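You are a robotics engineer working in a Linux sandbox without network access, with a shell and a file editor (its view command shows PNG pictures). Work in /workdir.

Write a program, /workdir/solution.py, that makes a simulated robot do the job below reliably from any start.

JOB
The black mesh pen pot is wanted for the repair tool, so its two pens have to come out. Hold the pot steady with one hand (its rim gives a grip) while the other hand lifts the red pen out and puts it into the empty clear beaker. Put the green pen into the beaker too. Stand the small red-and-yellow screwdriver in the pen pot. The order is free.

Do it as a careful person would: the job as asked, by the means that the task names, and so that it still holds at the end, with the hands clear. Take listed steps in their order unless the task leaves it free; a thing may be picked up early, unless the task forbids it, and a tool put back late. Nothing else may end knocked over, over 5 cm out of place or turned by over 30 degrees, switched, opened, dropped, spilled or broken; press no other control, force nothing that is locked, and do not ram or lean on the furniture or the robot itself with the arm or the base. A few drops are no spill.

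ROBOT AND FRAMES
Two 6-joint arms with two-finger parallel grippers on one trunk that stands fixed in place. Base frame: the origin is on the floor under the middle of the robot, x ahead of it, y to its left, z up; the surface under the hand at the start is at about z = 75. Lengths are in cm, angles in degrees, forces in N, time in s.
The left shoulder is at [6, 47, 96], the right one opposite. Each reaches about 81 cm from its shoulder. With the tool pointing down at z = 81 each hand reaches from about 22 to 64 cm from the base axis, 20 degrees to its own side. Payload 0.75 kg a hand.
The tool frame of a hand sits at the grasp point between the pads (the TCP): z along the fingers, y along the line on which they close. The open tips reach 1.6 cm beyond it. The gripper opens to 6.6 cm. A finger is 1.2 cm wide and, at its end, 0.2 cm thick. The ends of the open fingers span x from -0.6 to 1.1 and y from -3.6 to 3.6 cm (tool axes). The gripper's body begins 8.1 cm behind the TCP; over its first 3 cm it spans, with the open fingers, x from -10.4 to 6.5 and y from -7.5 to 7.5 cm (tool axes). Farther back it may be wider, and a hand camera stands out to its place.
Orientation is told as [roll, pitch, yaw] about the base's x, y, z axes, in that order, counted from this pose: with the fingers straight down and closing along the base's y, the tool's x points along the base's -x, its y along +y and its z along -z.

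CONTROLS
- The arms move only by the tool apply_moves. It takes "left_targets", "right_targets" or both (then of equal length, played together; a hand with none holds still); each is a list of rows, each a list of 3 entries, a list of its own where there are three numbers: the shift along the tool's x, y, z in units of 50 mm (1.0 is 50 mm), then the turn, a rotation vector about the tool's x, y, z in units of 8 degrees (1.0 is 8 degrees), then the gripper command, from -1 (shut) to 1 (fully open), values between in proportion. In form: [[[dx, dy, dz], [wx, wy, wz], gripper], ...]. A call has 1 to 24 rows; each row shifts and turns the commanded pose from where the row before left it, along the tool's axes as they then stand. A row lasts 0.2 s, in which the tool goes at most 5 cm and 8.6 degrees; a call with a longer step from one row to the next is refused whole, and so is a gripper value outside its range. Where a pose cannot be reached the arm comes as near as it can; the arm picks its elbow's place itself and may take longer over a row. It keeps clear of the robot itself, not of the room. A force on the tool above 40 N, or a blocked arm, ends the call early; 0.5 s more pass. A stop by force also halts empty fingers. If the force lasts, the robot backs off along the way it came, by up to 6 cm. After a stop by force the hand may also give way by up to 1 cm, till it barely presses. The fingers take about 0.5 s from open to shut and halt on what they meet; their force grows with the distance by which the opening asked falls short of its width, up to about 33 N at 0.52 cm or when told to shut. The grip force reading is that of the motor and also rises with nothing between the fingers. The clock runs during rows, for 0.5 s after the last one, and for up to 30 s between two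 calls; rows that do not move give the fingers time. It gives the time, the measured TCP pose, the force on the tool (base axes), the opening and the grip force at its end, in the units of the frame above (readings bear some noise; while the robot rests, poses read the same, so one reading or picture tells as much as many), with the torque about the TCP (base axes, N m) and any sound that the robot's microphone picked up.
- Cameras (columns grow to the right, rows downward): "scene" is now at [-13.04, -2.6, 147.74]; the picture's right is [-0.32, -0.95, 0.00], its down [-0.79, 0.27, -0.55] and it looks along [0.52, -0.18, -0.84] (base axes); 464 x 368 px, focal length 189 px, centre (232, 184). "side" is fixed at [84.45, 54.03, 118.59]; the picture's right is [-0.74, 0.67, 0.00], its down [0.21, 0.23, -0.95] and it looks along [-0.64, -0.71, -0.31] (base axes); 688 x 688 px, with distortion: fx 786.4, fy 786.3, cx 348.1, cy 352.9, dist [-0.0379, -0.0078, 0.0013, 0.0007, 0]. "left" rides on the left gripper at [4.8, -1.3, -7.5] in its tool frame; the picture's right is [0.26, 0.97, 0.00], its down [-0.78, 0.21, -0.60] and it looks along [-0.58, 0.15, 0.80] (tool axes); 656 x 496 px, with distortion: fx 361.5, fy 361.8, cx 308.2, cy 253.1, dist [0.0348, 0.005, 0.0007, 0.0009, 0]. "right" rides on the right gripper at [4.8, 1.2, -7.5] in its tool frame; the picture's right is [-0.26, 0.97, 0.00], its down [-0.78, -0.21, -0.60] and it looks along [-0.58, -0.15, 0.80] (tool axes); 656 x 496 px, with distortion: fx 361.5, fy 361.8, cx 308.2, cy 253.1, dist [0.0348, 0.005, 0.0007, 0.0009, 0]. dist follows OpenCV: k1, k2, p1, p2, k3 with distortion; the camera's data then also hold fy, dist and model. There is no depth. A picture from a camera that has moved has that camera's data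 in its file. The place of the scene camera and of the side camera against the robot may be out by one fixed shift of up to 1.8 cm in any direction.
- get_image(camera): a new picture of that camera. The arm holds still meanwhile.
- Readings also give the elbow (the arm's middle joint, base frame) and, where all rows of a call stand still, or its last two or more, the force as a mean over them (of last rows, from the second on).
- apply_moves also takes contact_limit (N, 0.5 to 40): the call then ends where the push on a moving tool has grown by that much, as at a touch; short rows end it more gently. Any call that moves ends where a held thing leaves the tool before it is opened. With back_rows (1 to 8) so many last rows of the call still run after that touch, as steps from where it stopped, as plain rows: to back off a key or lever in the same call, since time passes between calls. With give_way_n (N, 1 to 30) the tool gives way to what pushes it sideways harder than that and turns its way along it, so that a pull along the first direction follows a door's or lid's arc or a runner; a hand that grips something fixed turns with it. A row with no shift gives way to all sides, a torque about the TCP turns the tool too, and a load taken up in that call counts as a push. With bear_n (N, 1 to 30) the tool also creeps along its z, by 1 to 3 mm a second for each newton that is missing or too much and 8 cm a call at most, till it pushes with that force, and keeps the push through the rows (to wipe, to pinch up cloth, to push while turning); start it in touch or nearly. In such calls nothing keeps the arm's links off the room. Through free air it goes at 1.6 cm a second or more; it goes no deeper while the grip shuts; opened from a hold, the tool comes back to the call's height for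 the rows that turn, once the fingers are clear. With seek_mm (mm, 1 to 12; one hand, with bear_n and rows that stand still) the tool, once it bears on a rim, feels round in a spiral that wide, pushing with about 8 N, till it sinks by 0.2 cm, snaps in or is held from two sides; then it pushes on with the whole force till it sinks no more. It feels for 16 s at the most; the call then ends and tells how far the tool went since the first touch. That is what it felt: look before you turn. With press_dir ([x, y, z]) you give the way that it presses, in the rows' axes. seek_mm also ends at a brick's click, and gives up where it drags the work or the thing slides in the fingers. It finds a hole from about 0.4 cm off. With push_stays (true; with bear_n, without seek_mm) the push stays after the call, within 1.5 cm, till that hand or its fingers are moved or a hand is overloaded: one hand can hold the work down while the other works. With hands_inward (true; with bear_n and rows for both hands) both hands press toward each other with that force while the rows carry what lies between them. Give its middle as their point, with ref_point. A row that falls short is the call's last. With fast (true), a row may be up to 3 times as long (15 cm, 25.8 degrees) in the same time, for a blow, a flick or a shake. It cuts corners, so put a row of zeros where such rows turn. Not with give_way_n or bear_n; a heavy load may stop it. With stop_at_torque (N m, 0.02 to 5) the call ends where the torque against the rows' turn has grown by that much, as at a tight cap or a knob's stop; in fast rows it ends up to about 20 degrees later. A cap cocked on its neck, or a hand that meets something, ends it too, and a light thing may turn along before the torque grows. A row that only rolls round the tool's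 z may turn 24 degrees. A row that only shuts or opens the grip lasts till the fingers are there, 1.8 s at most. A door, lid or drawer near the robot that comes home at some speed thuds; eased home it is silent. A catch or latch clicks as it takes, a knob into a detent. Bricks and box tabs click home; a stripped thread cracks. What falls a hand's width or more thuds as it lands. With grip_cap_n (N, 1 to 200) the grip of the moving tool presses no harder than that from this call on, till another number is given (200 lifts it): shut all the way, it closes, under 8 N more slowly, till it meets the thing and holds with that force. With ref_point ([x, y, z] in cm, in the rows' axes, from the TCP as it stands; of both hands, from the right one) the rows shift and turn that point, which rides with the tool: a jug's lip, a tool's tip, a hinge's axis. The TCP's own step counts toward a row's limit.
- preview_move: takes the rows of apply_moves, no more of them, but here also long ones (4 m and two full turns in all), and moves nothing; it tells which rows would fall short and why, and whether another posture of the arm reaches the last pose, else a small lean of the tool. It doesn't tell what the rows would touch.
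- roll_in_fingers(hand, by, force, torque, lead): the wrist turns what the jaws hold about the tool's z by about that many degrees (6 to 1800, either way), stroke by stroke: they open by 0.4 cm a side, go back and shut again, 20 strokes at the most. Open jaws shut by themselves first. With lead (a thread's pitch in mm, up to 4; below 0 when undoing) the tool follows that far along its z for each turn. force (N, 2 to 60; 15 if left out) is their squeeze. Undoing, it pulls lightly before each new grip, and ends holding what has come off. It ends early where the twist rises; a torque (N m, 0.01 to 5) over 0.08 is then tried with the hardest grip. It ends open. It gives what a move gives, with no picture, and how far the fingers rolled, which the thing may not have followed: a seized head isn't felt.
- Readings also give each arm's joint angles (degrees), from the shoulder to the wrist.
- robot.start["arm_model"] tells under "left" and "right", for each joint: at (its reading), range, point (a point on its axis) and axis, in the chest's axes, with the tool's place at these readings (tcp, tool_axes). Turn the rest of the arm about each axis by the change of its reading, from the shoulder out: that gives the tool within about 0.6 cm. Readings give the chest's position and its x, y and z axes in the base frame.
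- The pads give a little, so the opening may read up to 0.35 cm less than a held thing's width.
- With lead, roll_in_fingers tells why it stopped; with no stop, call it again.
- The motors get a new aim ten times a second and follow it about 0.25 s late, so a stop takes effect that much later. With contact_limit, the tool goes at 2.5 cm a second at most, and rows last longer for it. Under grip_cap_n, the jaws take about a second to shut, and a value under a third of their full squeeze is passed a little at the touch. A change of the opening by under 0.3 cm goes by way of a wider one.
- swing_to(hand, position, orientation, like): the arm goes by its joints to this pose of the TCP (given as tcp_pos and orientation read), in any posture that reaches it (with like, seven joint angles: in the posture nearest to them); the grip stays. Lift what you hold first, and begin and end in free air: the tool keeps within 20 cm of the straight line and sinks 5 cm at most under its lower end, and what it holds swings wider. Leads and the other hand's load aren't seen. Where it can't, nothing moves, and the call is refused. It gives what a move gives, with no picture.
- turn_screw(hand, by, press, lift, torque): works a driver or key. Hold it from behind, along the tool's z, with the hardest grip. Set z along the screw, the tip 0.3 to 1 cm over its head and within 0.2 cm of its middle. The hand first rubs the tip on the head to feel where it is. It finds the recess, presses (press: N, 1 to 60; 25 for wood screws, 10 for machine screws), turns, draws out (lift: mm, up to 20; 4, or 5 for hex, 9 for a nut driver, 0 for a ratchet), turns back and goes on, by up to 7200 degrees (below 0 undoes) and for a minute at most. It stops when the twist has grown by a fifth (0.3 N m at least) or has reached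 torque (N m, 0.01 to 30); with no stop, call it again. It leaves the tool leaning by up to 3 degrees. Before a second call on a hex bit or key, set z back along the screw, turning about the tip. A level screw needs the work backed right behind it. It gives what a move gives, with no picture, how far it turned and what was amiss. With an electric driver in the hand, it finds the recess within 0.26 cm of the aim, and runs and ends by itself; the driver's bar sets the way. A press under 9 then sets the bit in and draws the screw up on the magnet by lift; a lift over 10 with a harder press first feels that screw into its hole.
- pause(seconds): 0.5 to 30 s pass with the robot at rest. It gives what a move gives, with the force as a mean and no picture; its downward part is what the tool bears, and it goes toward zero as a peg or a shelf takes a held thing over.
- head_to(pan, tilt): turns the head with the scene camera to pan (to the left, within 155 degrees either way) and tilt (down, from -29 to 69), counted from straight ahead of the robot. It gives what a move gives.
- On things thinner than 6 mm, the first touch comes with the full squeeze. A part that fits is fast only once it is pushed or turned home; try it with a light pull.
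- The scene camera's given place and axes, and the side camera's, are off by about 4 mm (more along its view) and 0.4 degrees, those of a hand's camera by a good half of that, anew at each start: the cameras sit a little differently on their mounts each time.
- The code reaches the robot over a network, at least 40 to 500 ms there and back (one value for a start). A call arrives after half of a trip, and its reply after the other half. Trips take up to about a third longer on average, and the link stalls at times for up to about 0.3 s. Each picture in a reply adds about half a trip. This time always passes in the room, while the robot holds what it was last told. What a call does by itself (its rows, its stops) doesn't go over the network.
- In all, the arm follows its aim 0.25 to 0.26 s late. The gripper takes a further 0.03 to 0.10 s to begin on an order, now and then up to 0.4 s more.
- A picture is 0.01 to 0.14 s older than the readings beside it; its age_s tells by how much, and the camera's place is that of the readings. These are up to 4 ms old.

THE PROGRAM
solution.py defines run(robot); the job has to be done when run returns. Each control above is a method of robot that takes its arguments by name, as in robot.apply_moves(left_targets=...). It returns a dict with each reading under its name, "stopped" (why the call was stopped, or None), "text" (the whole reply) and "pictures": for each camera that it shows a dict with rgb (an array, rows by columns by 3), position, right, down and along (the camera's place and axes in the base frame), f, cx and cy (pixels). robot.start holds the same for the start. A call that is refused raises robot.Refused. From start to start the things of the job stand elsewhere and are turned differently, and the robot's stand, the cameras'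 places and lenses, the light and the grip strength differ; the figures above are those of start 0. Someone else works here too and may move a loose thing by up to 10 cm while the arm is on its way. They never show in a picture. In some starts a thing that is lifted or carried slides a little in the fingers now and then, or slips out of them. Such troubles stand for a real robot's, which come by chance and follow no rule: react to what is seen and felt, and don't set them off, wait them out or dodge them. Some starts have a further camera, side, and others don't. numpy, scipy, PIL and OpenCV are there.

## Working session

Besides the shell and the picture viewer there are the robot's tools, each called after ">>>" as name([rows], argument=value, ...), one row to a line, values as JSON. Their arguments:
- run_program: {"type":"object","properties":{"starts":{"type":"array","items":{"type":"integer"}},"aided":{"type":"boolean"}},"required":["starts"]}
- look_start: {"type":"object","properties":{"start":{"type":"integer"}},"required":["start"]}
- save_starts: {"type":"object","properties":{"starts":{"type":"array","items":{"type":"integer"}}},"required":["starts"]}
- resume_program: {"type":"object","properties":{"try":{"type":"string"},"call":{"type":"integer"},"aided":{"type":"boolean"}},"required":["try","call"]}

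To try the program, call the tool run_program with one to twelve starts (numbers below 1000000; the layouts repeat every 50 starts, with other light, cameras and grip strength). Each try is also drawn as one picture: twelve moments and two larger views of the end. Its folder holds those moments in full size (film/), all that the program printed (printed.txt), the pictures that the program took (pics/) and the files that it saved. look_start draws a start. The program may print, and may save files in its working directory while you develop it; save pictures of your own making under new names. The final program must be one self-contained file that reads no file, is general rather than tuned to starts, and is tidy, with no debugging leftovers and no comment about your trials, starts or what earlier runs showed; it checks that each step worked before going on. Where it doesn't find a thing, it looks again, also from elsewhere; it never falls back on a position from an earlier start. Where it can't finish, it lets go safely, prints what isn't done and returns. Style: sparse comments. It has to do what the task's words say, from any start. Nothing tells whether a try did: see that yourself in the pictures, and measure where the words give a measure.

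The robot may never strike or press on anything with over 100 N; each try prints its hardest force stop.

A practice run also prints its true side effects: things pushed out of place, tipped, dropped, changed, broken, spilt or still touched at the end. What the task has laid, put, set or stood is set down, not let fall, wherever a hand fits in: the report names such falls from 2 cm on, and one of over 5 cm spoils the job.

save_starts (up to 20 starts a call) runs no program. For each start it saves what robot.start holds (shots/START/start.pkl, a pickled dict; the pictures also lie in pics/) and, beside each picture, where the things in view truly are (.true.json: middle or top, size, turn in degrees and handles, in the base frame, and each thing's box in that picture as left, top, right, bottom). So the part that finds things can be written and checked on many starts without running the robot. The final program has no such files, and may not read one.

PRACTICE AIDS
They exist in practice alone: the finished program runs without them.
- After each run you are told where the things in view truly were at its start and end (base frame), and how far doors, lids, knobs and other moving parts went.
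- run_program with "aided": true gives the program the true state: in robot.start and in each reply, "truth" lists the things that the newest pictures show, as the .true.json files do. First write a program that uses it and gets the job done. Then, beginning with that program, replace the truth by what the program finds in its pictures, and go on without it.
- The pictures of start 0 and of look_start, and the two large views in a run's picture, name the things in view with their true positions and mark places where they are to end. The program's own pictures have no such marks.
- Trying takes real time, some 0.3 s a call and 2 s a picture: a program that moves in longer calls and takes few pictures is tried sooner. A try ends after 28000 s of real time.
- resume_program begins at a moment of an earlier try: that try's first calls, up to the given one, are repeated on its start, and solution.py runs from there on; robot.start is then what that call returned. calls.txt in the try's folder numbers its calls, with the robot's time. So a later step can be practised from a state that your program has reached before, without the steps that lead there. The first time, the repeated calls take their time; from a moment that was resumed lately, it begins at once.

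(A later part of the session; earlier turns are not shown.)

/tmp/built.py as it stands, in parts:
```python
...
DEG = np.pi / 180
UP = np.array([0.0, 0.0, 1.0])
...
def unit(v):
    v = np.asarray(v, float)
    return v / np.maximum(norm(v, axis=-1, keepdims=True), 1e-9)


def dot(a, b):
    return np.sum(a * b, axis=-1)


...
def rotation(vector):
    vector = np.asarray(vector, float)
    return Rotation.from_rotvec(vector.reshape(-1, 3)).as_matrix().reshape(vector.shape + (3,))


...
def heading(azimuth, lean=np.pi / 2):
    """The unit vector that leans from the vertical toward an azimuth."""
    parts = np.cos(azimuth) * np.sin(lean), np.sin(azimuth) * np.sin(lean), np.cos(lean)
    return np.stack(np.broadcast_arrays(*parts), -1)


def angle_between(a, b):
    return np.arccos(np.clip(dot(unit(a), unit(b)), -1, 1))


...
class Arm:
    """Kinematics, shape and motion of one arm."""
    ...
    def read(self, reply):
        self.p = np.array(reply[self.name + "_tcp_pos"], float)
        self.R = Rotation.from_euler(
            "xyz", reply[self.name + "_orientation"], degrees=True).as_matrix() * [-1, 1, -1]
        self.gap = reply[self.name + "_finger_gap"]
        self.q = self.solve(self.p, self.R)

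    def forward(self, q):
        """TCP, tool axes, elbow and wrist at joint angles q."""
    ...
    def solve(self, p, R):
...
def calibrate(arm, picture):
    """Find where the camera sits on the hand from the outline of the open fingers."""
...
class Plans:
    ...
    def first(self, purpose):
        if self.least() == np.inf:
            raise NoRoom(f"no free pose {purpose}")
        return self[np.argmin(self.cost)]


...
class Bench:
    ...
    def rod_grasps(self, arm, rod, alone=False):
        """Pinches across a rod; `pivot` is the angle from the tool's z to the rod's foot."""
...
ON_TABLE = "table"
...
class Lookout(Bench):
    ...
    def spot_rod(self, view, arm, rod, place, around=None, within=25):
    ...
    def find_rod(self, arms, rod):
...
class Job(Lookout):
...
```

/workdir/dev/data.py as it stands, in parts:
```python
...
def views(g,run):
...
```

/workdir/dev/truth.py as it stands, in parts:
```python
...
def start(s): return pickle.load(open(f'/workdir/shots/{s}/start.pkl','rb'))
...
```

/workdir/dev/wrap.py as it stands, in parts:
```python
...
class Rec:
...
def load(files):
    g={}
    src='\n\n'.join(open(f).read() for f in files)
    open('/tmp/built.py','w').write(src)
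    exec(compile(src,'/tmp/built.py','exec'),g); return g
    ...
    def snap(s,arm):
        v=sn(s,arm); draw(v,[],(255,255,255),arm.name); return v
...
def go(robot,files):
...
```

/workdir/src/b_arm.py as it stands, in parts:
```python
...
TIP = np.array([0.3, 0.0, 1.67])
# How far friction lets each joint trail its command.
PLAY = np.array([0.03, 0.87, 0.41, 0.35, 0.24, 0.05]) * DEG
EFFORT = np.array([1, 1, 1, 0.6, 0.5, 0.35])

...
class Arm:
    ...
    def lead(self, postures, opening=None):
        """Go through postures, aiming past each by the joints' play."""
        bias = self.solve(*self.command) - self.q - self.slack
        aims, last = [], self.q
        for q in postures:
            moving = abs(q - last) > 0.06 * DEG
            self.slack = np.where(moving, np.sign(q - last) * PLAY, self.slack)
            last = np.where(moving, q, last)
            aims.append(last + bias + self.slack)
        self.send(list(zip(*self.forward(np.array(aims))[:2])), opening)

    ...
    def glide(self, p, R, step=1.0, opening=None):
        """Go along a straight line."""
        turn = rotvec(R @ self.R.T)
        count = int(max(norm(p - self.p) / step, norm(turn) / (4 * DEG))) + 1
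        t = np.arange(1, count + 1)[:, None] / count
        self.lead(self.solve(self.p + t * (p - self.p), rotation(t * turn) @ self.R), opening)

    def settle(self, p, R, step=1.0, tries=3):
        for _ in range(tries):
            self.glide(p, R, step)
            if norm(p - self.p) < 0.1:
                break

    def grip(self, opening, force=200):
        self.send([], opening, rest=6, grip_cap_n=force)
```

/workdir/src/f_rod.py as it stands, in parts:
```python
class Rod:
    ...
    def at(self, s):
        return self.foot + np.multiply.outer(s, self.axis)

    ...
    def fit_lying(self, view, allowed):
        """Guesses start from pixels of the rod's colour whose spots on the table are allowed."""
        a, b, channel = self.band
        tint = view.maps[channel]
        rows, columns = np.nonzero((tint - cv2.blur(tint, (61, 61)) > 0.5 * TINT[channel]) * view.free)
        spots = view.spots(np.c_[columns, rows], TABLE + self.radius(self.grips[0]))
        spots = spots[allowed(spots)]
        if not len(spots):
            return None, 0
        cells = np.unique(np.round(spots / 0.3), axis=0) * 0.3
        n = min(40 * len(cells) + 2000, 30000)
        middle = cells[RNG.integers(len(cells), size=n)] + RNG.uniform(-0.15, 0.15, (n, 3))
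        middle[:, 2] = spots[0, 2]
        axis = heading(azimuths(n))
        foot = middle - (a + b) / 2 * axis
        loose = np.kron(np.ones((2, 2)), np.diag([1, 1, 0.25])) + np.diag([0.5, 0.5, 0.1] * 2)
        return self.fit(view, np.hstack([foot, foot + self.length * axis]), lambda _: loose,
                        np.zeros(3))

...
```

View /tmp/m.png

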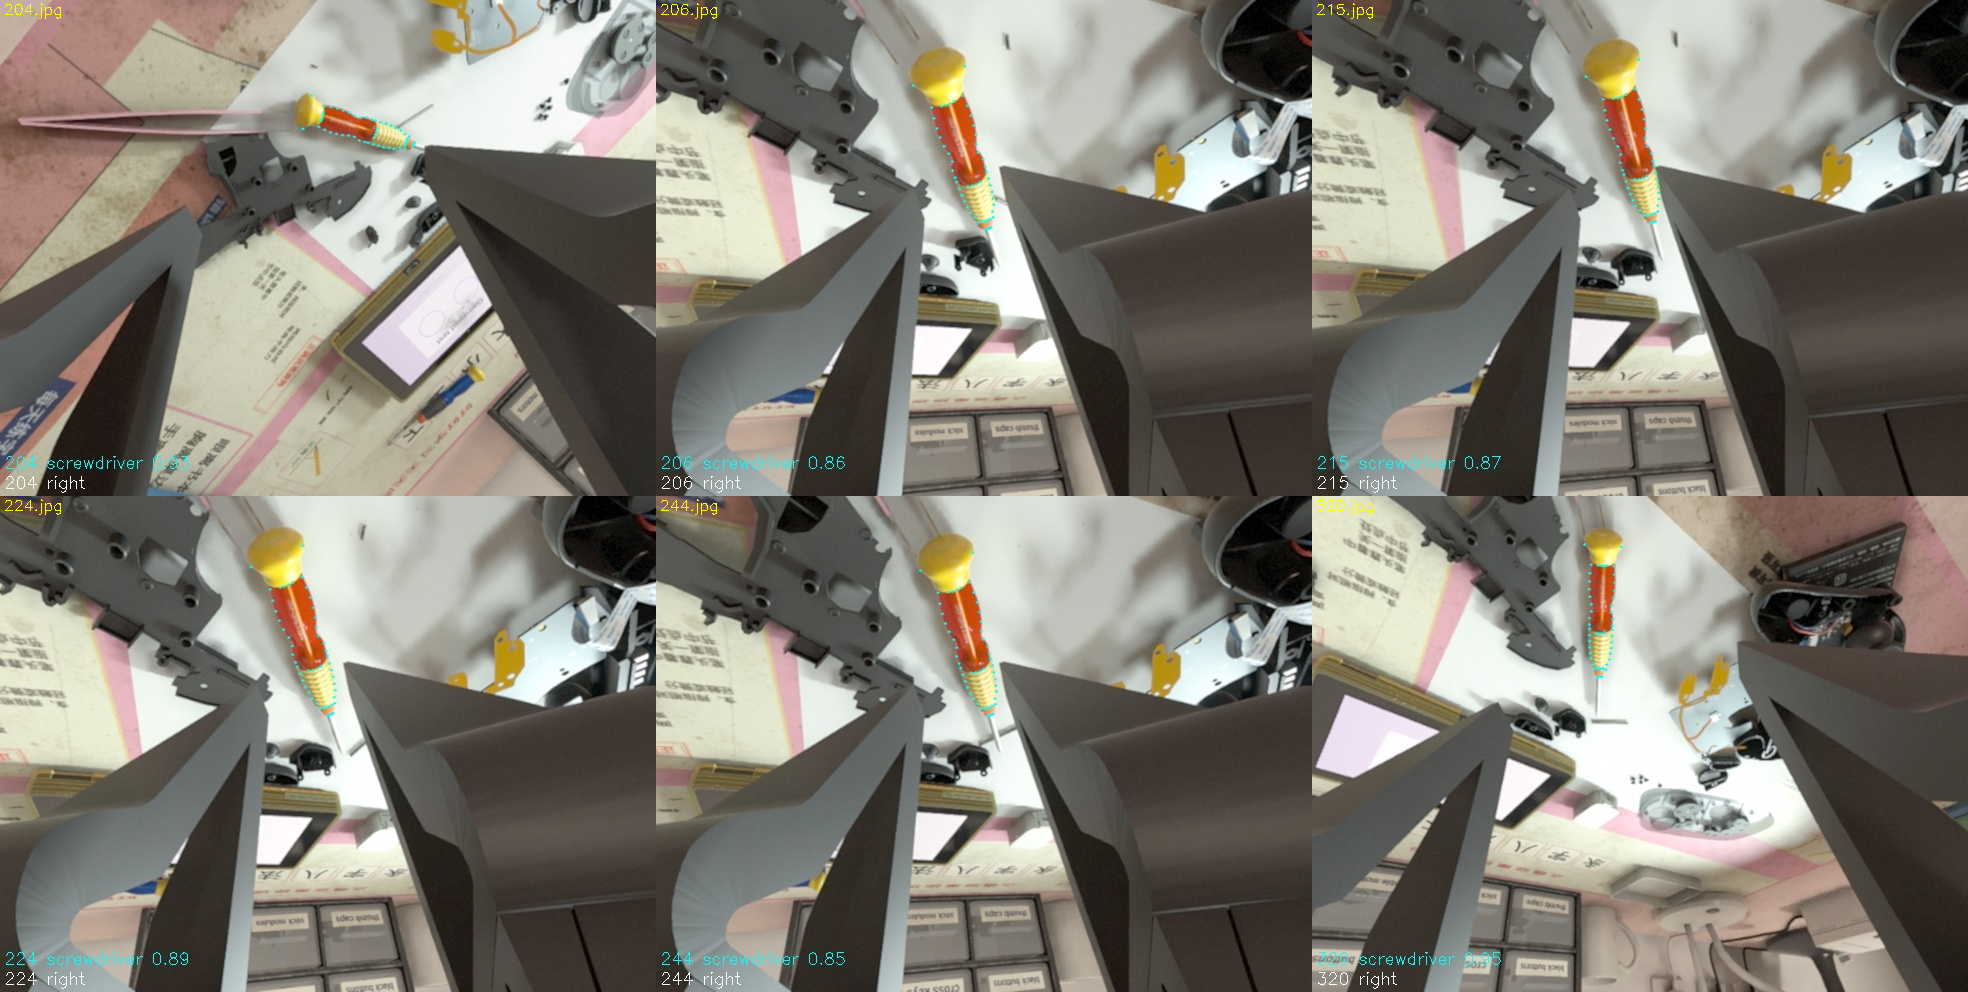

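```bash
cd /workdir; cat > dev/fric.py <<'EOF'
import sys,glob,pickle; sys.path.insert(0,'/workdir/dev')
import wrap,numpy as np
g=wrap.load(sorted(glob.glob('/workdir/src/*.py'))); globals().update(g)
np.set_printoptions(precision=2,suppress=True,linewidth=200)
class Fake:
    def __init__(s,st): s.start=st
def rows(run):
    st,log=pickle.load(open(run+'/log.pkl','rb')); r=Fake(st); out=[]
    arms={n:Arm(r,n) for n in('left','right')}
    for i,(n,k,o) in enumerate(log):
        if n!='apply_moves': continue
        name='left' if 'left_targets' in k else 'right'; a=arms[name]; p,R=a.command; qs=[a.solve(p,R)]
        for d,w,_ in k[name+'_targets']:
            p=p+R@np.array(d)*5; R=R@rotation(np.array(w)*8*DEG); qs.append(a.solve(p,R))
        q0=a.q; a.read(o); a.command=(p,R)
        if o['stopped']: a.command=(a.p,a.R); continue
        out.append(dict(n=i+1,arm=name,qs=np.array(qs),q0=q0,q=a.q,A=a,raw=np.delete(o[name+'_joint angles'],2)))
    return out
if __name__=='__main__':
    import matplotlib; matplotlib.use('Agg'); import matplotlib.pyplot as plt
EOF
python - <<'EOF'
import sys; sys.path.insert(0,'/workdir/dev')
from fric import *
for run in sorted(glob.glob('/workdir/runs/010*')):
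  D=rows(run)
  for name in('left','right'):
    S=[d for d in D if d['arm']==name]
    e=np.degrees([d['qs'][-1]-d['q'] for d in S]); mv=np.degrees([d['q']-d['q0'] for d in S]); q=np.array([d['q'] for d in S])
    last=np.degrees([d['qs'][-1]-d['qs'][max(len(d['qs'])-6,0)] for d in S])
    a=S[0]['A']; p,R,el,wr=a.forward(q)
    h=lambda x,y:dot(x-y,heading(q[:,0]))
    lever=[0*q[:,0],h(wr,a.shoulder)/40-1,h(wr,el)/25-1,R[:,2,2]*0,0*q[:,0],0*q[:,0]]
    s=f'{run[-6:]} {name:5s}'
    for j in range(6):
        ok=(abs(mv[:,j])>0.3)&(np.sign(mv[:,j])==np.sign(last[:,j]))
        sg=np.sign(mv[ok,j]); X=np.c_[np.ones(ok.sum()),lever[j][ok],sg,sg*lever[j][ok]]
        c=np.linalg.lstsq(X,e[ok,j],rcond=None)[0]; s+=f' | {c[2]:.2f}'+(f'{c[3]:+.2f} b{c[0]:.2f}{c[1]:+.2f}' if j in(1,2) else '')+f' ~{np.median(abs(e[ok,j]-X@c))*1.5:.2f}'
    print(s)
D=rows('/workdir/runs/010_start1')
for d in D:
    if 172<=d['n']<=198 or 38<=d['n']<=46: print(d['n'],'dcmd',np.degrees(d['qs'][-1]-d['qs'][0]),'moved',np.degrees(d['q']-d['q0']),'err',np.degrees(d['qs'][-1]-d['q']))
EOF
```

```text
start0 left  | 0.10 ~0.15 | 0.99+0.57 b-0.37-1.33 ~0.18 | 0.31+0.40 b0.23-1.08 ~0.28 | 0.10 ~0.33 | 0.24 ~0.21 | 0.19 ~0.25
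start0 right | 0.07 ~0.10 | 1.01+0.57 b-0.33-1.13 ~0.14 | 0.24+0.81 b0.09-1.91 ~0.22 | 0.27 ~0.43 | 0.25 ~0.19 | 0.21 ~0.22
start1 left  | 0.11 ~0.12 | 1.12+0.96 b-0.72-0.34 ~0.33 | 0.30+0.65 b0.36-0.79 ~0.31 | 0.14 ~0.28 | 0.18 ~0.25 | 0.19 ~0.29
start1 right | -0.02 ~0.30 | 1.28-0.77 b0.28-1.74 ~0.21 | 0.36+0.63 b0.28-1.09 ~0.21 | 0.50 ~0.72 | 0.15 ~0.16 | 0.14 ~0.40
start2 left  | -0.01 ~0.26 | 1.02+0.64 b0.07-1.89 ~0.22 | 0.38-1.28 b0.07-1.60 ~0.40 | -0.05 ~0.51 | 0.29 ~0.39 | 0.16 ~0.42
start2 right | 0.01 ~0.17 | 0.98+0.50 b-0.50-0.90 ~0.15 | 0.41+0.04 b0.08-0.10 ~0.18 | 0.25 ~0.30 | 0.20 ~0.23 | 0.15 ~0.30
start3 left  | 0.07 ~0.27 | 1.01+0.75 b-0.48-1.68 ~0.23 | 0.22+1.18 b0.24-2.46 ~0.47 | 0.17 ~0.75 | 0.25 ~0.46 | 0.19 ~0.50
start3 right | 0.06 ~0.15 | 0.95+0.99 b-0.41-1.35 ~0.18 | 0.37-0.11 b0.09-1.83 ~0.45 | 0.18 ~0.28 | 0.27 ~0.33 | 0.18 ~0.28
38 dcmd [ 2.95 -0.1  -1.67 -5.79  0.94  5.07] moved [ 2.6  -0.21 -0.83 -5.37  0.46  5.05] err [ 0.18 -1.43 -0.2  -0.98 -0.12  0.53]
40 dcmd [ 0.37 -0.1  -0.    0.   -0.55  0.81] moved [ 0.53 -0.2  -0.08 -0.54 -0.59  1.17] err [ 0.03 -1.33 -0.12 -0.44 -0.08  0.17]
41 dcmd [-1.06  5.79  1.34 -0.84 -3.83  0.86] moved [-0.91  3.77  0.83 -0.46 -3.67  0.66] err [-0.13  0.69  0.39 -0.81 -0.24  0.37]
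42 dcmd [-0.1   0.29 -1.13 -0.38 -0.16  0.2 ] moved [ 0.03  0.25 -0.25 -0.92 -0.11  0.6 ] err [-0.26  0.73 -0.48 -0.27 -0.29 -0.03]
43 dcmd [-0.67  2.84 -0.1  -0.5  -2.79  0.54] moved [-0.78  2.95 -0.56  0.17 -2.69 -0.29] err [-0.14  0.62 -0.02 -0.94 -0.39  0.8 ]
44 dcmd [ 0.17 -1.85  1.28 -0.67 -0.1   0.83] moved [ 0.   -0.07  0.87 -0.83 -0.29  1.1 ] err [ 0.03 -1.17  0.39 -0.77 -0.2   0.53]
45 dcmd [0. 0. 0. 0. 0. 0.] moved [ 0.12 -0.08  0.1  -0.39 -0.01  0.38] err [-0.1  -1.08  0.29 -0.39 -0.2   0.15]
46 dcmd [  4.31 -12.    -9.05   5.62  20.84  -4.47] moved [  4.09 -11.64  -8.28   5.35  20.5   -4.04] err [ 0.12 -1.45 -0.48 -0.11  0.14 -0.28]
172 dcmd [   5.24    7.92   -1.4   -15.45   -1.39 -108.5 ] moved [   5.45    7.84   -0.88  -15.74   -1.51 -107.89] err [ 0.27  1.11  0.03 -1.66 -0.44  0.45]
173 dcmd [ 0.41  0.63  0.   -1.22 -0.11 -8.57] moved [ 0.34  0.55 -0.11 -1.02 -0.02 -8.64] err [ 0.34  1.18  0.14 -1.87 -0.53  0.52]
175 dcmd [-0.57  0.17  0.92  1.31 -0.2  -0.33] moved [-0.12  0.25  0.22  0.71 -0.41 -0.08] err [-0.11  1.1   0.84 -1.26 -0.31  0.27]
177 dcmd [-0.44 -0.   -0.95 -0.77  0.67 -0.32] moved [-0.48  0.11 -0.1  -0.46  0.71 -0.55] err [-0.07  0.98 -0.01 -1.57 -0.35  0.5 ]
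178 dcmd [-0.09  3.88 -1.   -0.   -4.06  0.72] moved [-0.15  3.67 -0.77  0.19 -3.94  0.17] err [-0.01  1.19 -0.24 -1.76 -0.47  1.05]
179 dcmd [ 0.12  0.21 -0.23 -0.18  0.84  0.45] moved [ 0.03  0.34 -0.49 -0.47  0.75  0.78] err [ 0.08  1.05  0.01 -1.48 -0.39  0.71]
180 dcmd [ 0.   -1.88  1.07  0.99 -0.87 -0.44] moved [-0.01 -0.02  0.39  1.06 -0.56 -0.48] err [ 0.09 -0.8   0.7  -1.55 -0.7   0.76]
181 dcmd [-0.    4.45 -1.93 -1.74 -1.67  0.5 ] moved [ 0.01  2.14 -1.07 -1.44 -1.88  0.23] err [ 0.08  1.51 -0.16 -1.85 -0.49  1.03]
182 dcmd [-0.    0.57 -0.    1.1   0.69  0.18] moved [-0.02  0.16 -0.29  0.24  0.29  0.71] err [ 0.1   1.92  0.13 -0.99 -0.09  0.5 ]
183 dcmd [0. 0. 0. 0. 0. 0.] moved [ 0.12  0.14 -0.23  0.34  0.25 -0.08] err [-0.02  1.78  0.36 -1.33 -0.34  0.58]
184 dcmd [ 0.   -9.18 -1.54  1.18  8.94 -1.59] moved [-0.12 -5.78 -1.15  1.16  8.85 -1.53] err [ 0.1  -1.61 -0.02 -1.31 -0.25  0.53]
186 dcmd [ 11.67 -24.17  11.14  33.67  20.86  64.31] moved [ 11.26 -24.69  10.05  32.35  20.9   64.76] err [ 0.51 -1.09  1.06  0.01 -0.29  0.07]
188 dcmd [ 10.2   15.42 -11.63  13.91 -24.04  33.96] moved [ 10.32  13.12 -10.74  13.54 -23.8   34.47] err [ 0.39  1.21  0.17  0.38 -0.53 -0.43]
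190 dcmd [ 0.18 -1.9   2.27  2.4  -1.15 -0.79] moved [ 0.13  0.05  1.35  2.31 -1.09 -0.37] err [ 0.43 -0.75  1.09  0.47 -0.59 -0.85]
192 dcmd [ 0.36 -0.38  0.53 -0.97 -0.59 -0.41] moved [ 0.24 -0.09  0.84 -0.05 -0.63 -1.09] err [ 0.55 -1.03  0.78 -0.45 -0.54 -0.17]
193 dcmd [ -3.79   4.54  16.43  27.16  -8.58 -33.11] moved [ -3.34   2.08  16.63  26.4   -8.65 -32.74] err [ 0.09  1.44  0.58  0.31 -0.47 -0.53]
194 dcmd [-0.39  0.73 -1.02  0.07  0.56 -0.36] moved [-0.36  0.86 -0.35  0.07  0.39 -0.43] err [ 0.07  1.31 -0.09  0.31 -0.3  -0.47]
195 dcmd [ 0.   -1.87  0.97  0.   -0.79  0.16] moved [-0.12 -0.03  0.3   0.51 -0.42 -0.17] err [ 0.18 -0.54  0.58 -0.2  -0.67 -0.14]
196 dcmd [-0.68  2.93  2.01  5.33 -0.39 -7.1 ] moved [-0.53  0.85  1.82  4.5  -0.62 -5.95] err [ 0.04  1.54  0.77  0.64 -0.45 -1.3 ]
197 dcmd [0. 0. 0. 0. 0. 0.] moved [ 0.01  0.11  0.01 -0.17 -0.07 -0.12] err [ 0.03  1.44  0.76  0.81 -0.38 -1.18]
198 dcmd [-2.19 -9.67  3.26 -8.84  3.65  7.83] moved [-2.36 -7.36  3.47 -7.26  3.5   6.07] err [ 0.21 -0.87  0.54 -0.77 -0.23  0.59]
```

```bash
cd /workdir; python - <<'EOF'
p='/workdir/src/b_arm.py'; s=open(p).read()
s=s.replace('''# How far friction lets each joint trail its command.
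PLAY = np.array([0.03, 0.87, 0.41, 0.35, 0.24, 0.05]) * DEG
''','''# How far friction lets each joint trail its command, and what each cm of outreach adds.
PLAY = np.array([0.03, 0.3, 0.3, 0.2, 0.2, 0.1]) * DEG
PLAY_PER_CM = np.array([0, 0.016, 0, 0, 0, 0]) * DEG
''')
s=s.replace('''            self.slack = np.where(moving, np.sign(q - last) * PLAY, self.slack)
''','''            play = PLAY + PLAY_PER_CM * norm((self.forward(q)[3] - self.shoulder)[:2])
            self.slack = np.where(moving, np.sign(q - last) * play, self.slack)
''').replace("moving = abs(q - last) > 0.06 * DEG","moving = abs(q - last) > np.where((q - last) * self.slack > 0, 1e-6, 0.08 * DEG)")
s=s.replace('''    def grip(self''','''    def raised(self, q, height):
        """The posture in which the shoulder alone has raised the hand."""
        return q - np.eye(6)[1] * height / norm((self.forward(q)[0] - self.shoulder)[:2])

    def heave(self, height, step=0.15):
        """Raise or lower the hand slowly by one joint, so that no other's play comes in."""
        count = int(abs(height) / step) + 1
        self.lead(np.linspace(self.q, self.raised(self.q, height), count + 1)[1:])

    def grip(self''')
open(p,'w').write(s)
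p='/workdir/src/f_rod.py'; s=open(p).read()
s=s.replace("np.diag([0.5, 0.5, 0.1] * 2)","np.diag([0.5, 0.5, 0.2] * 2)")
open(p,'w').write(s)
EOF
cat > dev/x_touch.py <<'EOF'
def run(robot):
    import pickle
    j=Job(robot)
    for a in j.arms: calibrate(a,robot.start['pictures'][a.name])
    arm,rod=j.right,j.driver
    j.find_rod(j.arms,rod)
    plan=j.rod_grasps(arm,rod,alone=True).first('x'); planned,axis=rod.at(plan.s),rod.axis
    j.go(arm,plan.q[0],2.2); out=[]; views=[]
    def target():
        T=rotation(np.cross(axis,rod.axis)); return rod.at(plan.s)+T@(plan.p-planned),T@plan.R
    for h in (5,3,2.0,1.6,1.6):
        v=j.snap(arm); j.spot_rod(v,arm,rod,ON_TABLE,rod.at(7),6)
        views.append(dict(pic=v.picture,p=arm.p,R=arm.R,gap=arm.gap,eye=arm.eye,lens=arm.lens,foot=rod.foot,axis=rod.axis))
        out.append((norm(v.eye-rod.at(plan.s)),rod.at(plan.s),rod.axis))
        p,R=target()
        if h>2.5: arm.glide(p+h*unit(plan.entry),R)
        else: arm.settle(*arm.forward(arm.raised(arm.solve(p,R),h))[:2],step=0.3,tries=2)
    low=lambda:(arm.p+arm.R@TIP)[2]-0.5*abs(arm.R[2,0])-rod.at(plan.s)[2]
    zs=[]; arm.heave(-low())
    for i in range(12):
        zs.append(np.r_[low(),(arm.p-p)@arm.R[:,1]])
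        if i>2 and zs[-3][0]-zs[-1][0]<0.04: break
        arm.heave(-0.08)
    v=j.snap(arm); keep=rod.foot,rod.axis; j.spot_rod(v,arm,rod,ON_TABLE,rod.at(7),6); out.append((norm(v.eye-rod.at(plan.s)),rod.at(plan.s),rod.axis))
    views.append(dict(pic=v.picture,p=arm.p,R=arm.R,gap=arm.gap,eye=arm.eye,lens=arm.lens,foot=rod.foot,axis=rod.axis))
    pickle.dump((out,zs,views,arm.eye-arm.lens,np.degrees(angle_between(arm.R[:,2],-UP))),open('touch.pkl','wb'))
    arm.heave(3,.5)
EOF
cat > solution.py <<'EOF'
import sys,glob; sys.path.insert(0,'/workdir/dev')
import wrap
def run(robot):
    wrap.go(robot,sorted(glob.glob('/workdir/src/*.py'))+['/workdir/dev/x_touch.py'])
EOF
```

```text
(no output)
```

>>> run_program(starts=[0,1,2,3,4,5], aided=true)

```text
start 0: the program crashed; ended at 10 s after 5 calls; force stops 0; side effects: none; picture: runs/011_start0/film.png
truly, at the start (base frame, cm): pen pot middle [23.3, -1.8, 79.9], turned 169.0 degrees; pen middle [22.7, -0.8, 81.4], turned 169.0 degrees; beaker top [33.5, 9.8, 75.4], turned 55.0 degrees; pen middle [22.4, -2.6, 81.4], turned 166.0 degrees; red screwdriver middle [53.1, -12.2, 75.7], turned -151.0 degrees; pen pot top [23.3, -1.8, 75.4], turned 169.0 degrees; lab beaker middle [33.4, 9.7, 79.7], turned 55.0 degrees; thumb stick middle [42.6, -2.0, 78.2], turned to -0.0 degrees (shut 0.0, open 20.0); ribbon cable middle [45.4, -4.3, 77.7], turned to 0.1 degrees (shut 0.0, open 50.0); ribbon loop middle [47.1, -5.3, 78.1], turned to -0.0 degrees (shut 0.0, open 50.0); thumb stick middle [48.7, 1.1, 78.3], turned to -0.0 degrees (shut 0.0, open 20.0); worn battery pack middle [41.8, -4.4, 75.3], turned -34.0 degrees; pair of tweezers middle [43.2, -19.9, 75.5], turned -134.0 degrees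; opened gamepad middle [46.6, -1.6, 76.6], turned -90.0 degrees; flex contact pad middle [49.6, -7.6, 78.3], turned to 1.5 degrees (shut 0.0, open 50.0); tweezer leg middle [42.8, -21.1, 75.5], turned to -0.0 degrees (shut 0.0, open 4.0)
truly, at the end (base frame, cm): pen pot middle [23.3, -1.8, 79.9], turned 169.0 degrees; pen middle [22.7, -0.8, 81.4], turned 169.0 degrees; beaker top [33.5, 9.8, 75.4], turned 55.0 degrees; pen middle [22.4, -2.6, 81.4], turned 166.0 degrees; red screwdriver middle [53.1, -12.2, 75.7], turned -151.0 degrees; flex contact pad middle [49.6, -7.6, 78.3], turned to 1.5 degrees (shut 0.0, open 50.0); ribbon loop middle [47.1, -5.3, 78.1], turned to -0.0 degrees (shut 0.0, open 50.0); swivel cap middle [47.9, -15.1, 75.8], turned to -0.0 degrees (shut 0.0, open 360.0); ribbon cable middle [45.4, -4.3, 77.7], turned to 0.1 degrees (shut 0.0, open 50.0); thumb stick middle [42.6, -2.0, 78.2], turned to -0.0 degrees (shut 0.0, open 20.0); inner frame middle [49.3, -19.3, 75.7], turned -123.0 degrees; flex cable middle [52.7, -4.8, 78.1], turned to -0.0 degrees (shut 0.0, open 50.0); pair of tweezers middle [43.2, -19.9, 75.5], turned -134.0 degrees; tweezer leg middle [42.8, -21.1, 75.5], turned to -0.0 degrees (shut 0.0, open 4.0); key board middle [50.6, -4.1, 77.2], turned -90.0 degrees; flex tail middle [52.3, -2.4, 78.4], turned to -0.0 degrees (shut 0.0, open 50.0)
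truly, parts that move: thumb stick turns from 0 (shut) to 20 (open) degrees: -0 at the start, -0 to -0 on the way, -0 at the end; ribbon cable turns from 0 (shut) to 50 (open) degrees: 0.1 at the start, 0.1 to 0.1 on the way, 0.1 at the end; ribbon loop turns from 0 (shut) to 50 (open) degrees: -0 at the start, -0 to -0 on the way, -0 at the end; thumb stick turns from 0 (shut) to 20 (open) degrees: -0 at the start, -0 to -0 on the way, -0 at the end; flex contact pad turns from 0 (shut) to 50 (open) degrees: 1.5 at the start, 1.5 to 1.5 on the way, 1.5 at the end; tweezer leg turns from 0 (shut) to 4 (open) degrees: -0 at the start, -0 to -0 on the way, -0 at the end; thumb stick turns from 0 (shut) to 20 (open) degrees: -0 at the start, -0 to -0 on the way, -0 at the end; swivel cap turns from 0 (shut) to 360 (open) degrees: -0 at the start, -0 to -0 on the way, -0 at the end
Traceback (most recent call last):
  File "solution.py", line 4, in run
    wrap.go(robot,sorted(glob.glob('/workdir/src/*.py'))+['/workdir/dev/x_touch.py'])
    ~~~~~~~^^^^^^^^^^^^^^^^^^^^^^^^^^^^^^^^^^^^^^^^^^^^^^^^^^^^^^^^^^^^^^^^^^^^^^^^^^
  File "/workdir/dev/wrap.py", line 57, in go
    except Exception as e: r.say(traceback.format_exc()); raise RuntimeError(repr(e)) from None
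                                                          ^^^^^^^^^^^^^^^^^^^^^^^^^^^^^^^^^^^^^
RuntimeError: NoRoom('no free pose x')

start 1: the program crashed; ended at 10 s after 5 calls; force stops 0; side effects: none; picture: runs/011_start1/film.png
truly, at the start (base frame, cm): pen pot middle [29.0, 2.4, 79.9], turned 70.0 degrees; pen middle [30.1, 2.8, 81.4], turned 71.0 degrees; beaker top [33.0, 25.7, 75.4], turned 29.0 degrees; pen middle [28.3, 3.4, 81.4], turned 67.0 degrees; red screwdriver middle [53.1, -12.2, 75.7], turned -151.0 degrees; pen pot top [29.0, 2.4, 75.4], turned 70.0 degrees; lab beaker middle [32.8, 25.6, 79.7], turned 29.0 degrees; thumb stick middle [42.6, -2.0, 78.2], turned to -0.0 degrees (shut 0.0, open 20.0); ribbon cable middle [45.4, -4.3, 77.7], turned to 0.1 degrees (shut 0.0, open 50.0); worn battery pack middle [41.8, -4.4, 75.3], turned -34.0 degrees; ribbon loop middle [47.1, -5.3, 78.1], turned to -0.0 degrees (shut 0.0, open 50.0); flex contact pad middle [49.6, -7.7, 78.3], turned to 1.5 degrees (shut 0.0, open 50.0); thumb stick middle [48.7, 1.1, 78.3], turned to -0.0 degrees (shut 0.0, open 20.0); pair of tweezers middle [43.2, -19.9, 75.5], turned -134.0 degrees; opened gamepad middle [46.6, -1.7, 76.6], turned -90.0 degrees; tweezer leg middle [42.8, -21.1, 75.5], turned to -0.0 degrees (shut 0.0, open 4.0)
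truly, at the end (base frame, cm): pen pot middle [29.0, 2.4, 79.9], turned 70.0 degrees; pen middle [30.1, 2.8, 81.4], turned 71.0 degrees; beaker top [33.0, 25.7, 75.4], turned 29.0 degrees; pen middle [28.3, 3.4, 81.4], turned 67.0 degrees; red screwdriver middle [53.1, -12.2, 75.7], turned -151.0 degrees; pen pot top [29.0, 2.4, 75.4], turned 70.0 degrees; flex contact pad middle [49.6, -7.7, 78.3], turned to 1.5 degrees (shut 0.0, open 50.0); ribbon loop middle [47.1, -5.3, 78.1], turned to -0.0 degrees (shut 0.0, open 50.0); flex cable middle [52.7, -4.9, 78.1], turned to -0.0 degrees (shut 0.0, open 50.0); ribbon cable middle [45.4, -4.3, 77.7], turned to 0.1 degrees (shut 0.0, open 50.0); swivel cap middle [47.9, -15.1, 75.8], turned to -0.0 degrees (shut 0.0, open 360.0); flex tail middle [52.3, -2.4, 78.4], turned to -0.0 degrees (shut 0.0, open 50.0); key board middle [50.6, -4.1, 77.2], turned -90.0 degrees; hinge pin middle [53.6, -10.1, 75.1], turned -109.0 degrees; thumb stick middle [42.6, -2.0, 78.2], turned to -0.0 degrees (shut 0.0, open 20.0); inner frame middle [49.3, -19.3, 75.7], turned -123.0 degrees
truly, parts that move: thumb stick turns from 0 (shut) to 20 (open) degrees: -0 at the start, -0 to -0 on the way, -0 at the end; ribbon cable turns from 0 (shut) to 50 (open) degrees: 0.1 at the start, 0.1 to 0.1 on the way, 0.1 at the end; ribbon loop turns from 0 (shut) to 50 (open) degrees: -0 at the start, -0 to -0 on the way, -0 at the end; flex contact pad turns from 0 (shut) to 50 (open) degrees: 1.5 at the start, 1.5 to 1.5 on the way, 1.5 at the end; thumb stick turns from 0 (shut) to 20 (open) degrees: -0 at the start, -0 to -0 on the way, -0 at the end; tweezer leg turns from 0 (shut) to 4 (open) degrees: -0 at the start, -0 to -0 on the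 way, -0 at the end; iron's power key slides from 0 (shut) to 2 (open) mm: -0 at the start, -0 to -0 on the way, -0 at the end; swivel cap turns from 0 (shut) to 360 (open) degrees: -0 at the start, -0 to -0 on the way, -0 at the end
Traceback (most recent call last):
  File "solution.py", line 4, in run
    wrap.go(robot,sorted(glob.glob('/workdir/src/*.py'))+['/workdir/dev/x_touch.py'])
    ~~~~~~~^^^^^^^^^^^^^^^^^^^^^^^^^^^^^^^^^^^^^^^^^^^^^^^^^^^^^^^^^^^^^^^^^^^^^^^^^^
  File "/workdir/dev/wrap.py", line 57, in go
    except Exception as e: r.say(traceback.format_exc()); raise RuntimeError(repr(e)) from None
                                                          ^^^^^^^^^^^^^^^^^^^^^^^^^^^^^^^^^^^^^
RuntimeError: NoRoom('no free pose x')

start 2: the program crashed; ended at 9 s after 5 calls; force stops 0; side effects: none; picture: runs/011_start2/film.png
truly, at the start (base frame, cm): pen pot middle [26.9, -8.3, 79.9], turned 139.0 degrees; pen middle [26.9, -7.2, 81.4], turned 139.0 degrees; beaker top [31.4, 7.1, 75.4], turned -81.0 degrees; pen middle [25.7, -8.6, 81.4], turned 136.0 degrees; red screwdriver middle [58.1, -17.2, 75.7], turned -151.0 degrees; pen pot top [26.9, -8.3, 75.4], turned 139.0 degrees; lab beaker middle [31.4, 7.3, 79.7], turned -81.0 degrees; thumb stick middle [47.6, -7.0, 78.2], turned to -0.0 degrees (shut 0.0, open 20.0); thumb stick middle [53.7, -3.9, 78.3], turned to -0.0 degrees (shut 0.0, open 20.0); ribbon cable middle [50.4, -9.3, 77.7], turned to 0.1 degrees (shut 0.0, open 50.0); opened gamepad middle [51.6, -6.6, 76.6], turned -90.0 degrees; worn battery pack middle [46.8, -9.4, 75.3], turned -34.0 degrees; ribbon loop middle [52.1, -10.3, 78.1], turned to -0.0 degrees (shut 0.0, open 50.0); flex tail middle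 [57.3, -7.4, 78.4], turned to -0.0 degrees (shut 0.0, open 50.0); flex contact pad middle [54.6, -12.6, 78.3], turned to 1.5 degrees (shut 0.0, open 50.0); key board middle [55.6, -9.1, 77.2], turned -90.0 degrees
truly, at the end (base frame, cm): pen pot middle [26.9, -8.3, 79.9], turned 139.0 degrees; pen middle [26.9, -7.2, 81.4], turned 139.0 degrees; beaker top [31.4, 7.1, 75.4], turned -81.0 degrees; pen middle [25.7, -8.6, 81.4], turned 136.0 degrees; red screwdriver middle [58.1, -17.2, 75.7], turned -151.0 degrees; pen pot top [26.9, -8.3, 75.4], turned 139.0 degrees; flex contact pad middle [54.6, -12.6, 78.3], turned to 1.5 degrees (shut 0.0, open 50.0); ribbon loop middle [52.1, -10.3, 78.1], turned to -0.0 degrees (shut 0.0, open 50.0); ribbon cable middle [50.4, -9.3, 77.7], turned to 0.1 degrees (shut 0.0, open 50.0); swivel cap middle [52.9, -20.1, 75.8], turned to -0.0 degrees (shut 0.0, open 360.0); flex cable middle [57.7, -9.8, 78.1], turned to -0.0 degrees (shut 0.0, open 50.0); thumb stick middle [47.6, -7.0, 78.2], turned to -0.0 degrees (shut 0.0, open 20.0); key board middle [55.6, -9.1, 77.2], turned -90.0 degrees; flex tail middle [57.3, -7.4, 78.4], turned to -0.0 degrees (shut 0.0, open 50.0); inner frame middle [54.3, -24.3, 75.7], turned -123.0 degrees; pair of tweezers middle [48.2, -24.9, 75.5], turned -134.0 degrees
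truly, parts that move: thumb stick turns from 0 (shut) to 20 (open) degrees: -0 at the start, -0 to -0 on the way, -0 at the end; thumb stick turns from 0 (shut) to 20 (open) degrees: -0 at the start, -0 to -0 on the way, -0 at the end; ribbon cable turns from 0 (shut) to 50 (open) degrees: 0.1 at the start, 0.1 to 0.1 on the way, 0.1 at the end; ribbon loop turns from 0 (shut) to 50 (open) degrees: -0 at the start, -0 to -0 on the way, -0 at the end; flex tail turns from 0 (shut) to 50 (open) degrees: -0 at the start, -0 to -0 on the way, -0 at the end; flex contact pad turns from 0 (shut) to 50 (open) degrees: 1.5 at the start, 1.5 to 1.5 on the way, 1.5 at the end; iron's power key slides from 0 (shut) to 2 (open) mm: -0 at the start, -0 to -0 on the way, -0 at the end; kitchen scale tare button slides from 0 (shut) to 2 (open) mm: -0 at the start, -0 to -0 on the way, -0 at the end
Traceback (most recent call last):
  File "solution.py", line 4, in run
    wrap.go(robot,sorted(glob.glob('/workdir/src/*.py'))+['/workdir/dev/x_touch.py'])
    ~~~~~~~^^^^^^^^^^^^^^^^^^^^^^^^^^^^^^^^^^^^^^^^^^^^^^^^^^^^^^^^^^^^^^^^^^^^^^^^^^
  File "/workdir/dev/wrap.py", line 57, in go
    except Exception as e: r.say(traceback.format_exc()); raise RuntimeError(repr(e)) from None
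                                                          ^^^^^^^^^^^^^^^^^^^^^^^^^^^^^^^^^^^^^
RuntimeError: NoRoom('no free pose x')

start 3: the program crashed; ended at 12 s after 5 calls; force stops 0; side effects: none; picture: runs/011_start3/film.png
truly, at the start (base frame, cm): pen pot middle [25.4, -11.0, 79.9], turned 116.0 degrees; pen middle [25.8, -10.0, 81.4], turned 117.0 degrees; beaker top [34.0, 25.3, 75.4], turned 177.0 degrees; pen middle [24.2, -10.8, 81.4], turned 113.0 degrees; red screwdriver middle [53.1, -12.2, 75.7], turned -151.0 degrees; pen pot top [25.4, -11.0, 75.4], turned 116.0 degrees; thumb stick middle [42.6, -2.0, 78.2], turned to -0.0 degrees (shut 0.0, open 20.0); lab beaker middle [34.2, 25.3, 79.7], turned 177.0 degrees; ribbon cable middle [45.4, -4.3, 77.7], turned to 0.1 degrees (shut 0.0, open 50.0); thumb stick middle [48.7, 1.1, 78.3], turned to -0.0 degrees (shut 0.0, open 20.0); worn battery pack middle [41.8, -4.4, 75.3], turned -34.0 degrees; opened gamepad middle [46.6, -1.7, 76.6], turned -90.0 degrees; ribbon loop middle [47.1, -5.3, 78.1], turned to -0.0 degrees (shut 0.0, open 50.0); pair of tweezers middle [43.2, -19.9, 75.5], turned -134.0 degrees; tweezer leg middle [42.8, -21.1, 75.5], turned to -0.0 degrees (shut 0.0, open 4.0); flex tail middle [52.3, -2.4, 78.4], turned to -0.0 degrees (shut 0.0, open 50.0)
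truly, at the end (base frame, cm): pen pot middle [25.4, -11.0, 79.9], turned 116.0 degrees; pen middle [25.8, -10.0, 81.4], turned 117.0 degrees; beaker top [34.0, 25.3, 75.4], turned 177.0 degrees; pen middle [24.2, -10.8, 81.4], turned 113.0 degrees; red screwdriver middle [53.1, -12.2, 75.7], turned -151.0 degrees; pen pot top [25.4, -11.0, 75.4], turned 116.0 degrees; flex contact pad middle [49.6, -7.7, 78.3], turned to 1.5 degrees (shut 0.0, open 50.0); swivel cap middle [47.9, -15.1, 75.8], turned to -0.0 degrees (shut 0.0, open 360.0); inner frame middle [49.3, -19.3, 75.7], turned -123.0 degrees; flex cable middle [52.7, -4.9, 78.1], turned to -0.0 degrees (shut 0.0, open 50.0); ribbon loop middle [47.1, -5.3, 78.1], turned to -0.0 degrees (shut 0.0, open 50.0); small button middle [57.2, -17.3, 75.3], turned -90.0 degrees; hinge pin middle [53.6, -10.1, 75.1], turned -109.0 degrees; shoulder trigger middle [56.7, -11.3, 75.7], turned -91.0 degrees; torn rubber dome middle [58.2, -13.5, 75.3], turned -90.0 degrees; key board middle [50.6, -4.1, 77.2], turned -90.0 degrees
truly, parts that move: thumb stick turns from 0 (shut) to 20 (open) degrees: -0 at the start, -0 to -0 on the way, -0 at the end; ribbon cable turns from 0 (shut) to 50 (open) degrees: 0.1 at the start, 0.1 to 0.1 on the way, 0.1 at the end; thumb stick turns from 0 (shut) to 20 (open) degrees: -0 at the start, -0 to -0 on the way, -0 at the end; ribbon loop turns from 0 (shut) to 50 (open) degrees: -0 at the start, -0 to -0 on the way, -0 at the end; tweezer leg turns from 0 (shut) to 4 (open) degrees: -0 at the start, -0 to -0 on the way, -0 at the end; flex tail turns from 0 (shut) to 50 (open) degrees: -0 at the start, -0 to -0 on the way, -0 at the end; iron's power key slides from 0 (shut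) to 2 (open) mm: -0 at the start, -0 to -0 on the way, -0 at the end; swivel cap turns from 0 (shut) to 360 (open) degrees: -0 at the start, -0 to -0 on the way, -0 at the end
Traceback (most recent call last):
  File "solution.py", line 4, in run
    wrap.go(robot,sorted(glob.glob('/workdir/src/*.py'))+['/workdir/dev/x_touch.py'])
    ~~~~~~~^^^^^^^^^^^^^^^^^^^^^^^^^^^^^^^^^^^^^^^^^^^^^^^^^^^^^^^^^^^^^^^^^^^^^^^^^^
  File "/workdir/dev/wrap.py", line 57, in go
    except Exception as e: r.say(traceback.format_exc()); raise RuntimeError(repr(e)) from None
                                                          ^^^^^^^^^^^^^^^^^^^^^^^^^^^^^^^^^^^^^
RuntimeError: NoRoom('no free pose x')

start 4: the program crashed; ended at 11 s after 5 calls; force stops 0; side effects: none; picture: runs/011_start4/film.png
truly, at the start (base frame, cm): pen pot middle [26.8, -6.3, 79.9], turned -83.0 degrees; pen middle [26.1, -7.2, 81.4], turned -82.0 degrees; beaker top [30.6, 15.4, 75.4], turned -26.0 degrees; pen middle [27.9, -6.9, 81.4], turned -86.0 degrees; red screwdriver middle [53.1, -12.2, 75.7], turned -151.0 degrees; pen pot top [26.8, -6.3, 75.4], turned -83.0 degrees; lab beaker middle [30.4, 15.5, 79.7], turned -26.0 degrees; pair of tweezers middle [43.2, -19.9, 75.5], turned -134.0 degrees; tweezer leg middle [42.8, -21.1, 75.5], turned to -0.0 degrees (shut 0.0, open 4.0); thumb stick middle [42.6, -2.0, 78.2], turned to -0.0 degrees (shut 0.0, open 20.0); ribbon cable middle [45.4, -4.3, 77.7], turned to 0.1 degrees (shut 0.0, open 50.0); ribbon loop middle [47.1, -5.3, 78.1], turned to -0.0 degrees (shut 0.0, open 50.0); flex contact pad middle [49.6, -7.7, 78.3], turned to 1.5 degrees (shut 0.0, open 50.0); swivel cap middle [47.9, -15.1, 75.8], turned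 to -0.0 degrees (shut 0.0, open 360.0); worn battery pack middle [41.8, -4.4, 75.3], turned -34.0 degrees; inner frame middle [49.3, -19.3, 75.7], turned -123.0 degrees
truly, at the end (base frame, cm): pen pot middle [26.8, -6.3, 79.9], turned -83.0 degrees; pen middle [26.1, -7.2, 81.4], turned -82.0 degrees; beaker top [30.6, 15.4, 75.4], turned -26.0 degrees; pen middle [27.9, -6.9, 81.4], turned -86.0 degrees; red screwdriver middle [53.1, -12.2, 75.7], turned -151.0 degrees; pen pot top [26.8, -6.3, 75.4], turned -83.0 degrees; flex contact pad middle [49.6, -7.7, 78.3], turned to 1.5 degrees (shut 0.0, open 50.0); swivel cap middle [47.9, -15.1, 75.8], turned to -0.0 degrees (shut 0.0, open 360.0); ribbon loop middle [47.1, -5.3, 78.1], turned to -0.0 degrees (shut 0.0, open 50.0); inner frame middle [49.3, -19.3, 75.7], turned -123.0 degrees; flex cable middle [52.7, -4.9, 78.1], turned to -0.0 degrees (shut 0.0, open 50.0); ribbon cable middle [45.4, -4.3, 77.7], turned to 0.1 degrees (shut 0.0, open 50.0); hinge pin middle [53.6, -10.1, 75.1], turned -109.0 degrees; key board middle [50.6, -4.1, 77.2], turned -90.0 degrees; flex tail middle [52.3, -2.4, 78.4], turned to -0.0 degrees (shut 0.0, open 50.0); tweezer leg middle [42.8, -21.1, 75.5], turned to -0.0 degrees (shut 0.0, open 4.0)
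truly, parts that move: tweezer leg turns from 0 (shut) to 4 (open) degrees: -0 at the start, -0 to -0 on the way, -0 at the end; thumb stick turns from 0 (shut) to 20 (open) degrees: -0 at the start, -0 to -0 on the way, -0 at the end; ribbon cable turns from 0 (shut) to 50 (open) degrees: 0.1 at the start, 0.1 to 0.1 on the way, 0.1 at the end; ribbon loop turns from 0 (shut) to 50 (open) degrees: -0 at the start, -0 to -0 on the way, -0 at the end; flex contact pad turns from 0 (shut) to 50 (open) degrees: 1.5 at the start, 1.5 to 1.5 on the way, 1.5 at the end; swivel cap turns from 0 (shut) to 360 (open) degrees: -0 at the start, -0 to -0 on the way, -0 at the end; flex cable turns from 0 (shut) to 50 (open) degrees: -0 at the start, -0 to -0 on the way, -0 at the end; flex tail turns from 0 (shut) to 50 (open) degrees: -0 at the start, -0 to -0 on the way, -0 at the end
Traceback (most recent call last):
  File "solution.py", line 4, in run
    wrap.go(robot,sorted(glob.glob('/workdir/src/*.py'))+['/workdir/dev/x_touch.py'])
    ~~~~~~~^^^^^^^^^^^^^^^^^^^^^^^^^^^^^^^^^^^^^^^^^^^^^^^^^^^^^^^^^^^^^^^^^^^^^^^^^^
  File "/workdir/dev/wrap.py", line 57, in go
    except Exception as e: r.say(traceback.format_exc()); raise RuntimeError(repr(e)) from None
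                                                          ^^^^^^^^^^^^^^^^^^^^^^^^^^^^^^^^^^^^^
RuntimeError: NoRoom('no free pose x')

start 5: the program crashed; ended at 10 s after 5 calls; force stops 0; side effects: none; picture: runs/011_start5/film.png
truly, at the start (base frame, cm): pen pot middle [29.5, -9.6, 79.9], turned 17.0 degrees; pen middle [30.5, -10.2, 81.4], turned 17.0 degrees; beaker top [37.6, 17.2, 75.4], turned 92.0 degrees; pen middle [29.9, -8.5, 81.4], turned 14.0 degrees; red screwdriver middle [58.1, -12.2, 75.7], turned -151.0 degrees; pen pot top [29.5, -9.6, 75.4], turned 17.0 degrees; lab beaker middle [37.6, 17.0, 79.7], turned 92.0 degrees; thumb stick middle [47.6, -2.0, 78.2], turned to -0.0 degrees (shut 0.0, open 20.0); thumb stick middle [53.7, 1.1, 78.3], turned to -0.0 degrees (shut 0.0, open 20.0); ribbon cable middle [50.4, -4.3, 77.7], turned to 0.1 degrees (shut 0.0, open 50.0); opened gamepad middle [51.6, -1.7, 76.6], turned -90.0 degrees; worn battery pack middle [46.8, -4.4, 75.3], turned -34.0 degrees; ribbon loop middle [52.1, -5.3, 78.1], turned to -0.0 degrees (shut 0.0, open 50.0); flex tail middle [57.3, -2.4, 78.4], turned to -0.0 degrees (shut 0.0, open 50.0); flex contact pad middle [54.6, -7.7, 78.3], turned to 1.5 degrees (shut 0.0, open 50.0); key board middle [55.6, -4.1, 77.2], turned -90.0 degrees
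truly, at the end (base frame, cm): pen pot middle [29.5, -9.6, 79.9], turned 17.0 degrees; pen middle [30.5, -10.2, 81.4], turned 17.0 degrees; beaker top [37.6, 17.2, 75.4], turned 92.0 degrees; pen middle [29.9, -8.5, 81.4], turned 14.0 degrees; red screwdriver middle [58.1, -12.2, 75.7], turned -151.0 degrees; pen pot top [29.5, -9.6, 75.4], turned 17.0 degrees; flex contact pad middle [54.6, -7.7, 78.3], turned to 1.5 degrees (shut 0.0, open 50.0); ribbon loop middle [52.1, -5.3, 78.1], turned to -0.0 degrees (shut 0.0, open 50.0); swivel cap middle [52.9, -15.1, 75.8], turned to -0.0 degrees (shut 0.0, open 360.0); ribbon cable middle [50.4, -4.3, 77.7], turned to 0.1 degrees (shut 0.0, open 50.0); pair of tweezers middle [48.2, -19.9, 75.5], turned -134.0 degrees; thumb stick middle [47.6, -2.0, 78.2], turned to -0.0 degrees (shut 0.0, open 20.0); tweezer leg middle [47.8, -21.1, 75.5], turned to -0.0 degrees (shut 0.0, open 4.0); inner frame middle [54.3, -19.3, 75.7], turned -123.0 degrees; flex cable middle [57.7, -4.9, 78.1], turned to -0.0 degrees (shut 0.0, open 50.0); key board middle [55.6, -4.1, 77.2], turned -90.0 degrees
truly, parts that move: thumb stick turns from 0 (shut) to 20 (open) degrees: -0 at the start, -0 to -0 on the way, -0 at the end; thumb stick turns from 0 (shut) to 20 (open) degrees: -0 at the start, -0 to -0 on the way, -0 at the end; ribbon cable turns from 0 (shut) to 50 (open) degrees: 0.1 at the start, 0.1 to 0.1 on the way, 0.1 at the end; ribbon loop turns from 0 (shut) to 50 (open) degrees: -0 at the start, -0 to -0 on the way, -0 at the end; flex tail turns from 0 (shut) to 50 (open) degrees: -0 at the start, -0 to -0 on the way, -0 at the end; flex contact pad turns from 0 (shut) to 50 (open) degrees: 1.5 at the start, 1.5 to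 1.5 on the way, 1.5 at the end; iron's power key slides from 0 (shut) to 2 (open) mm: -0 at the start, -0 to -0 on the way, -0 at the end; tweezer leg turns from 0 (shut) to 4 (open) degrees: -0 at the start, -0 to -0 on the way, -0 at the end
Traceback (most recent call last):
  File "solution.py", line 4, in run
    wrap.go(robot,sorted(glob.glob('/workdir/src/*.py'))+['/workdir/dev/x_touch.py'])
    ~~~~~~~^^^^^^^^^^^^^^^^^^^^^^^^^^^^^^^^^^^^^^^^^^^^^^^^^^^^^^^^^^^^^^^^^^^^^^^^^^
  File "/workdir/dev/wrap.py", line 57, in go
    except Exception as e: r.say(traceback.format_exc()); raise RuntimeError(repr(e)) from None
                                                          ^^^^^^^^^^^^^^^^^^^^^^^^^^^^^^^^^^^^^
RuntimeError: NoRoom('no free pose x')
```

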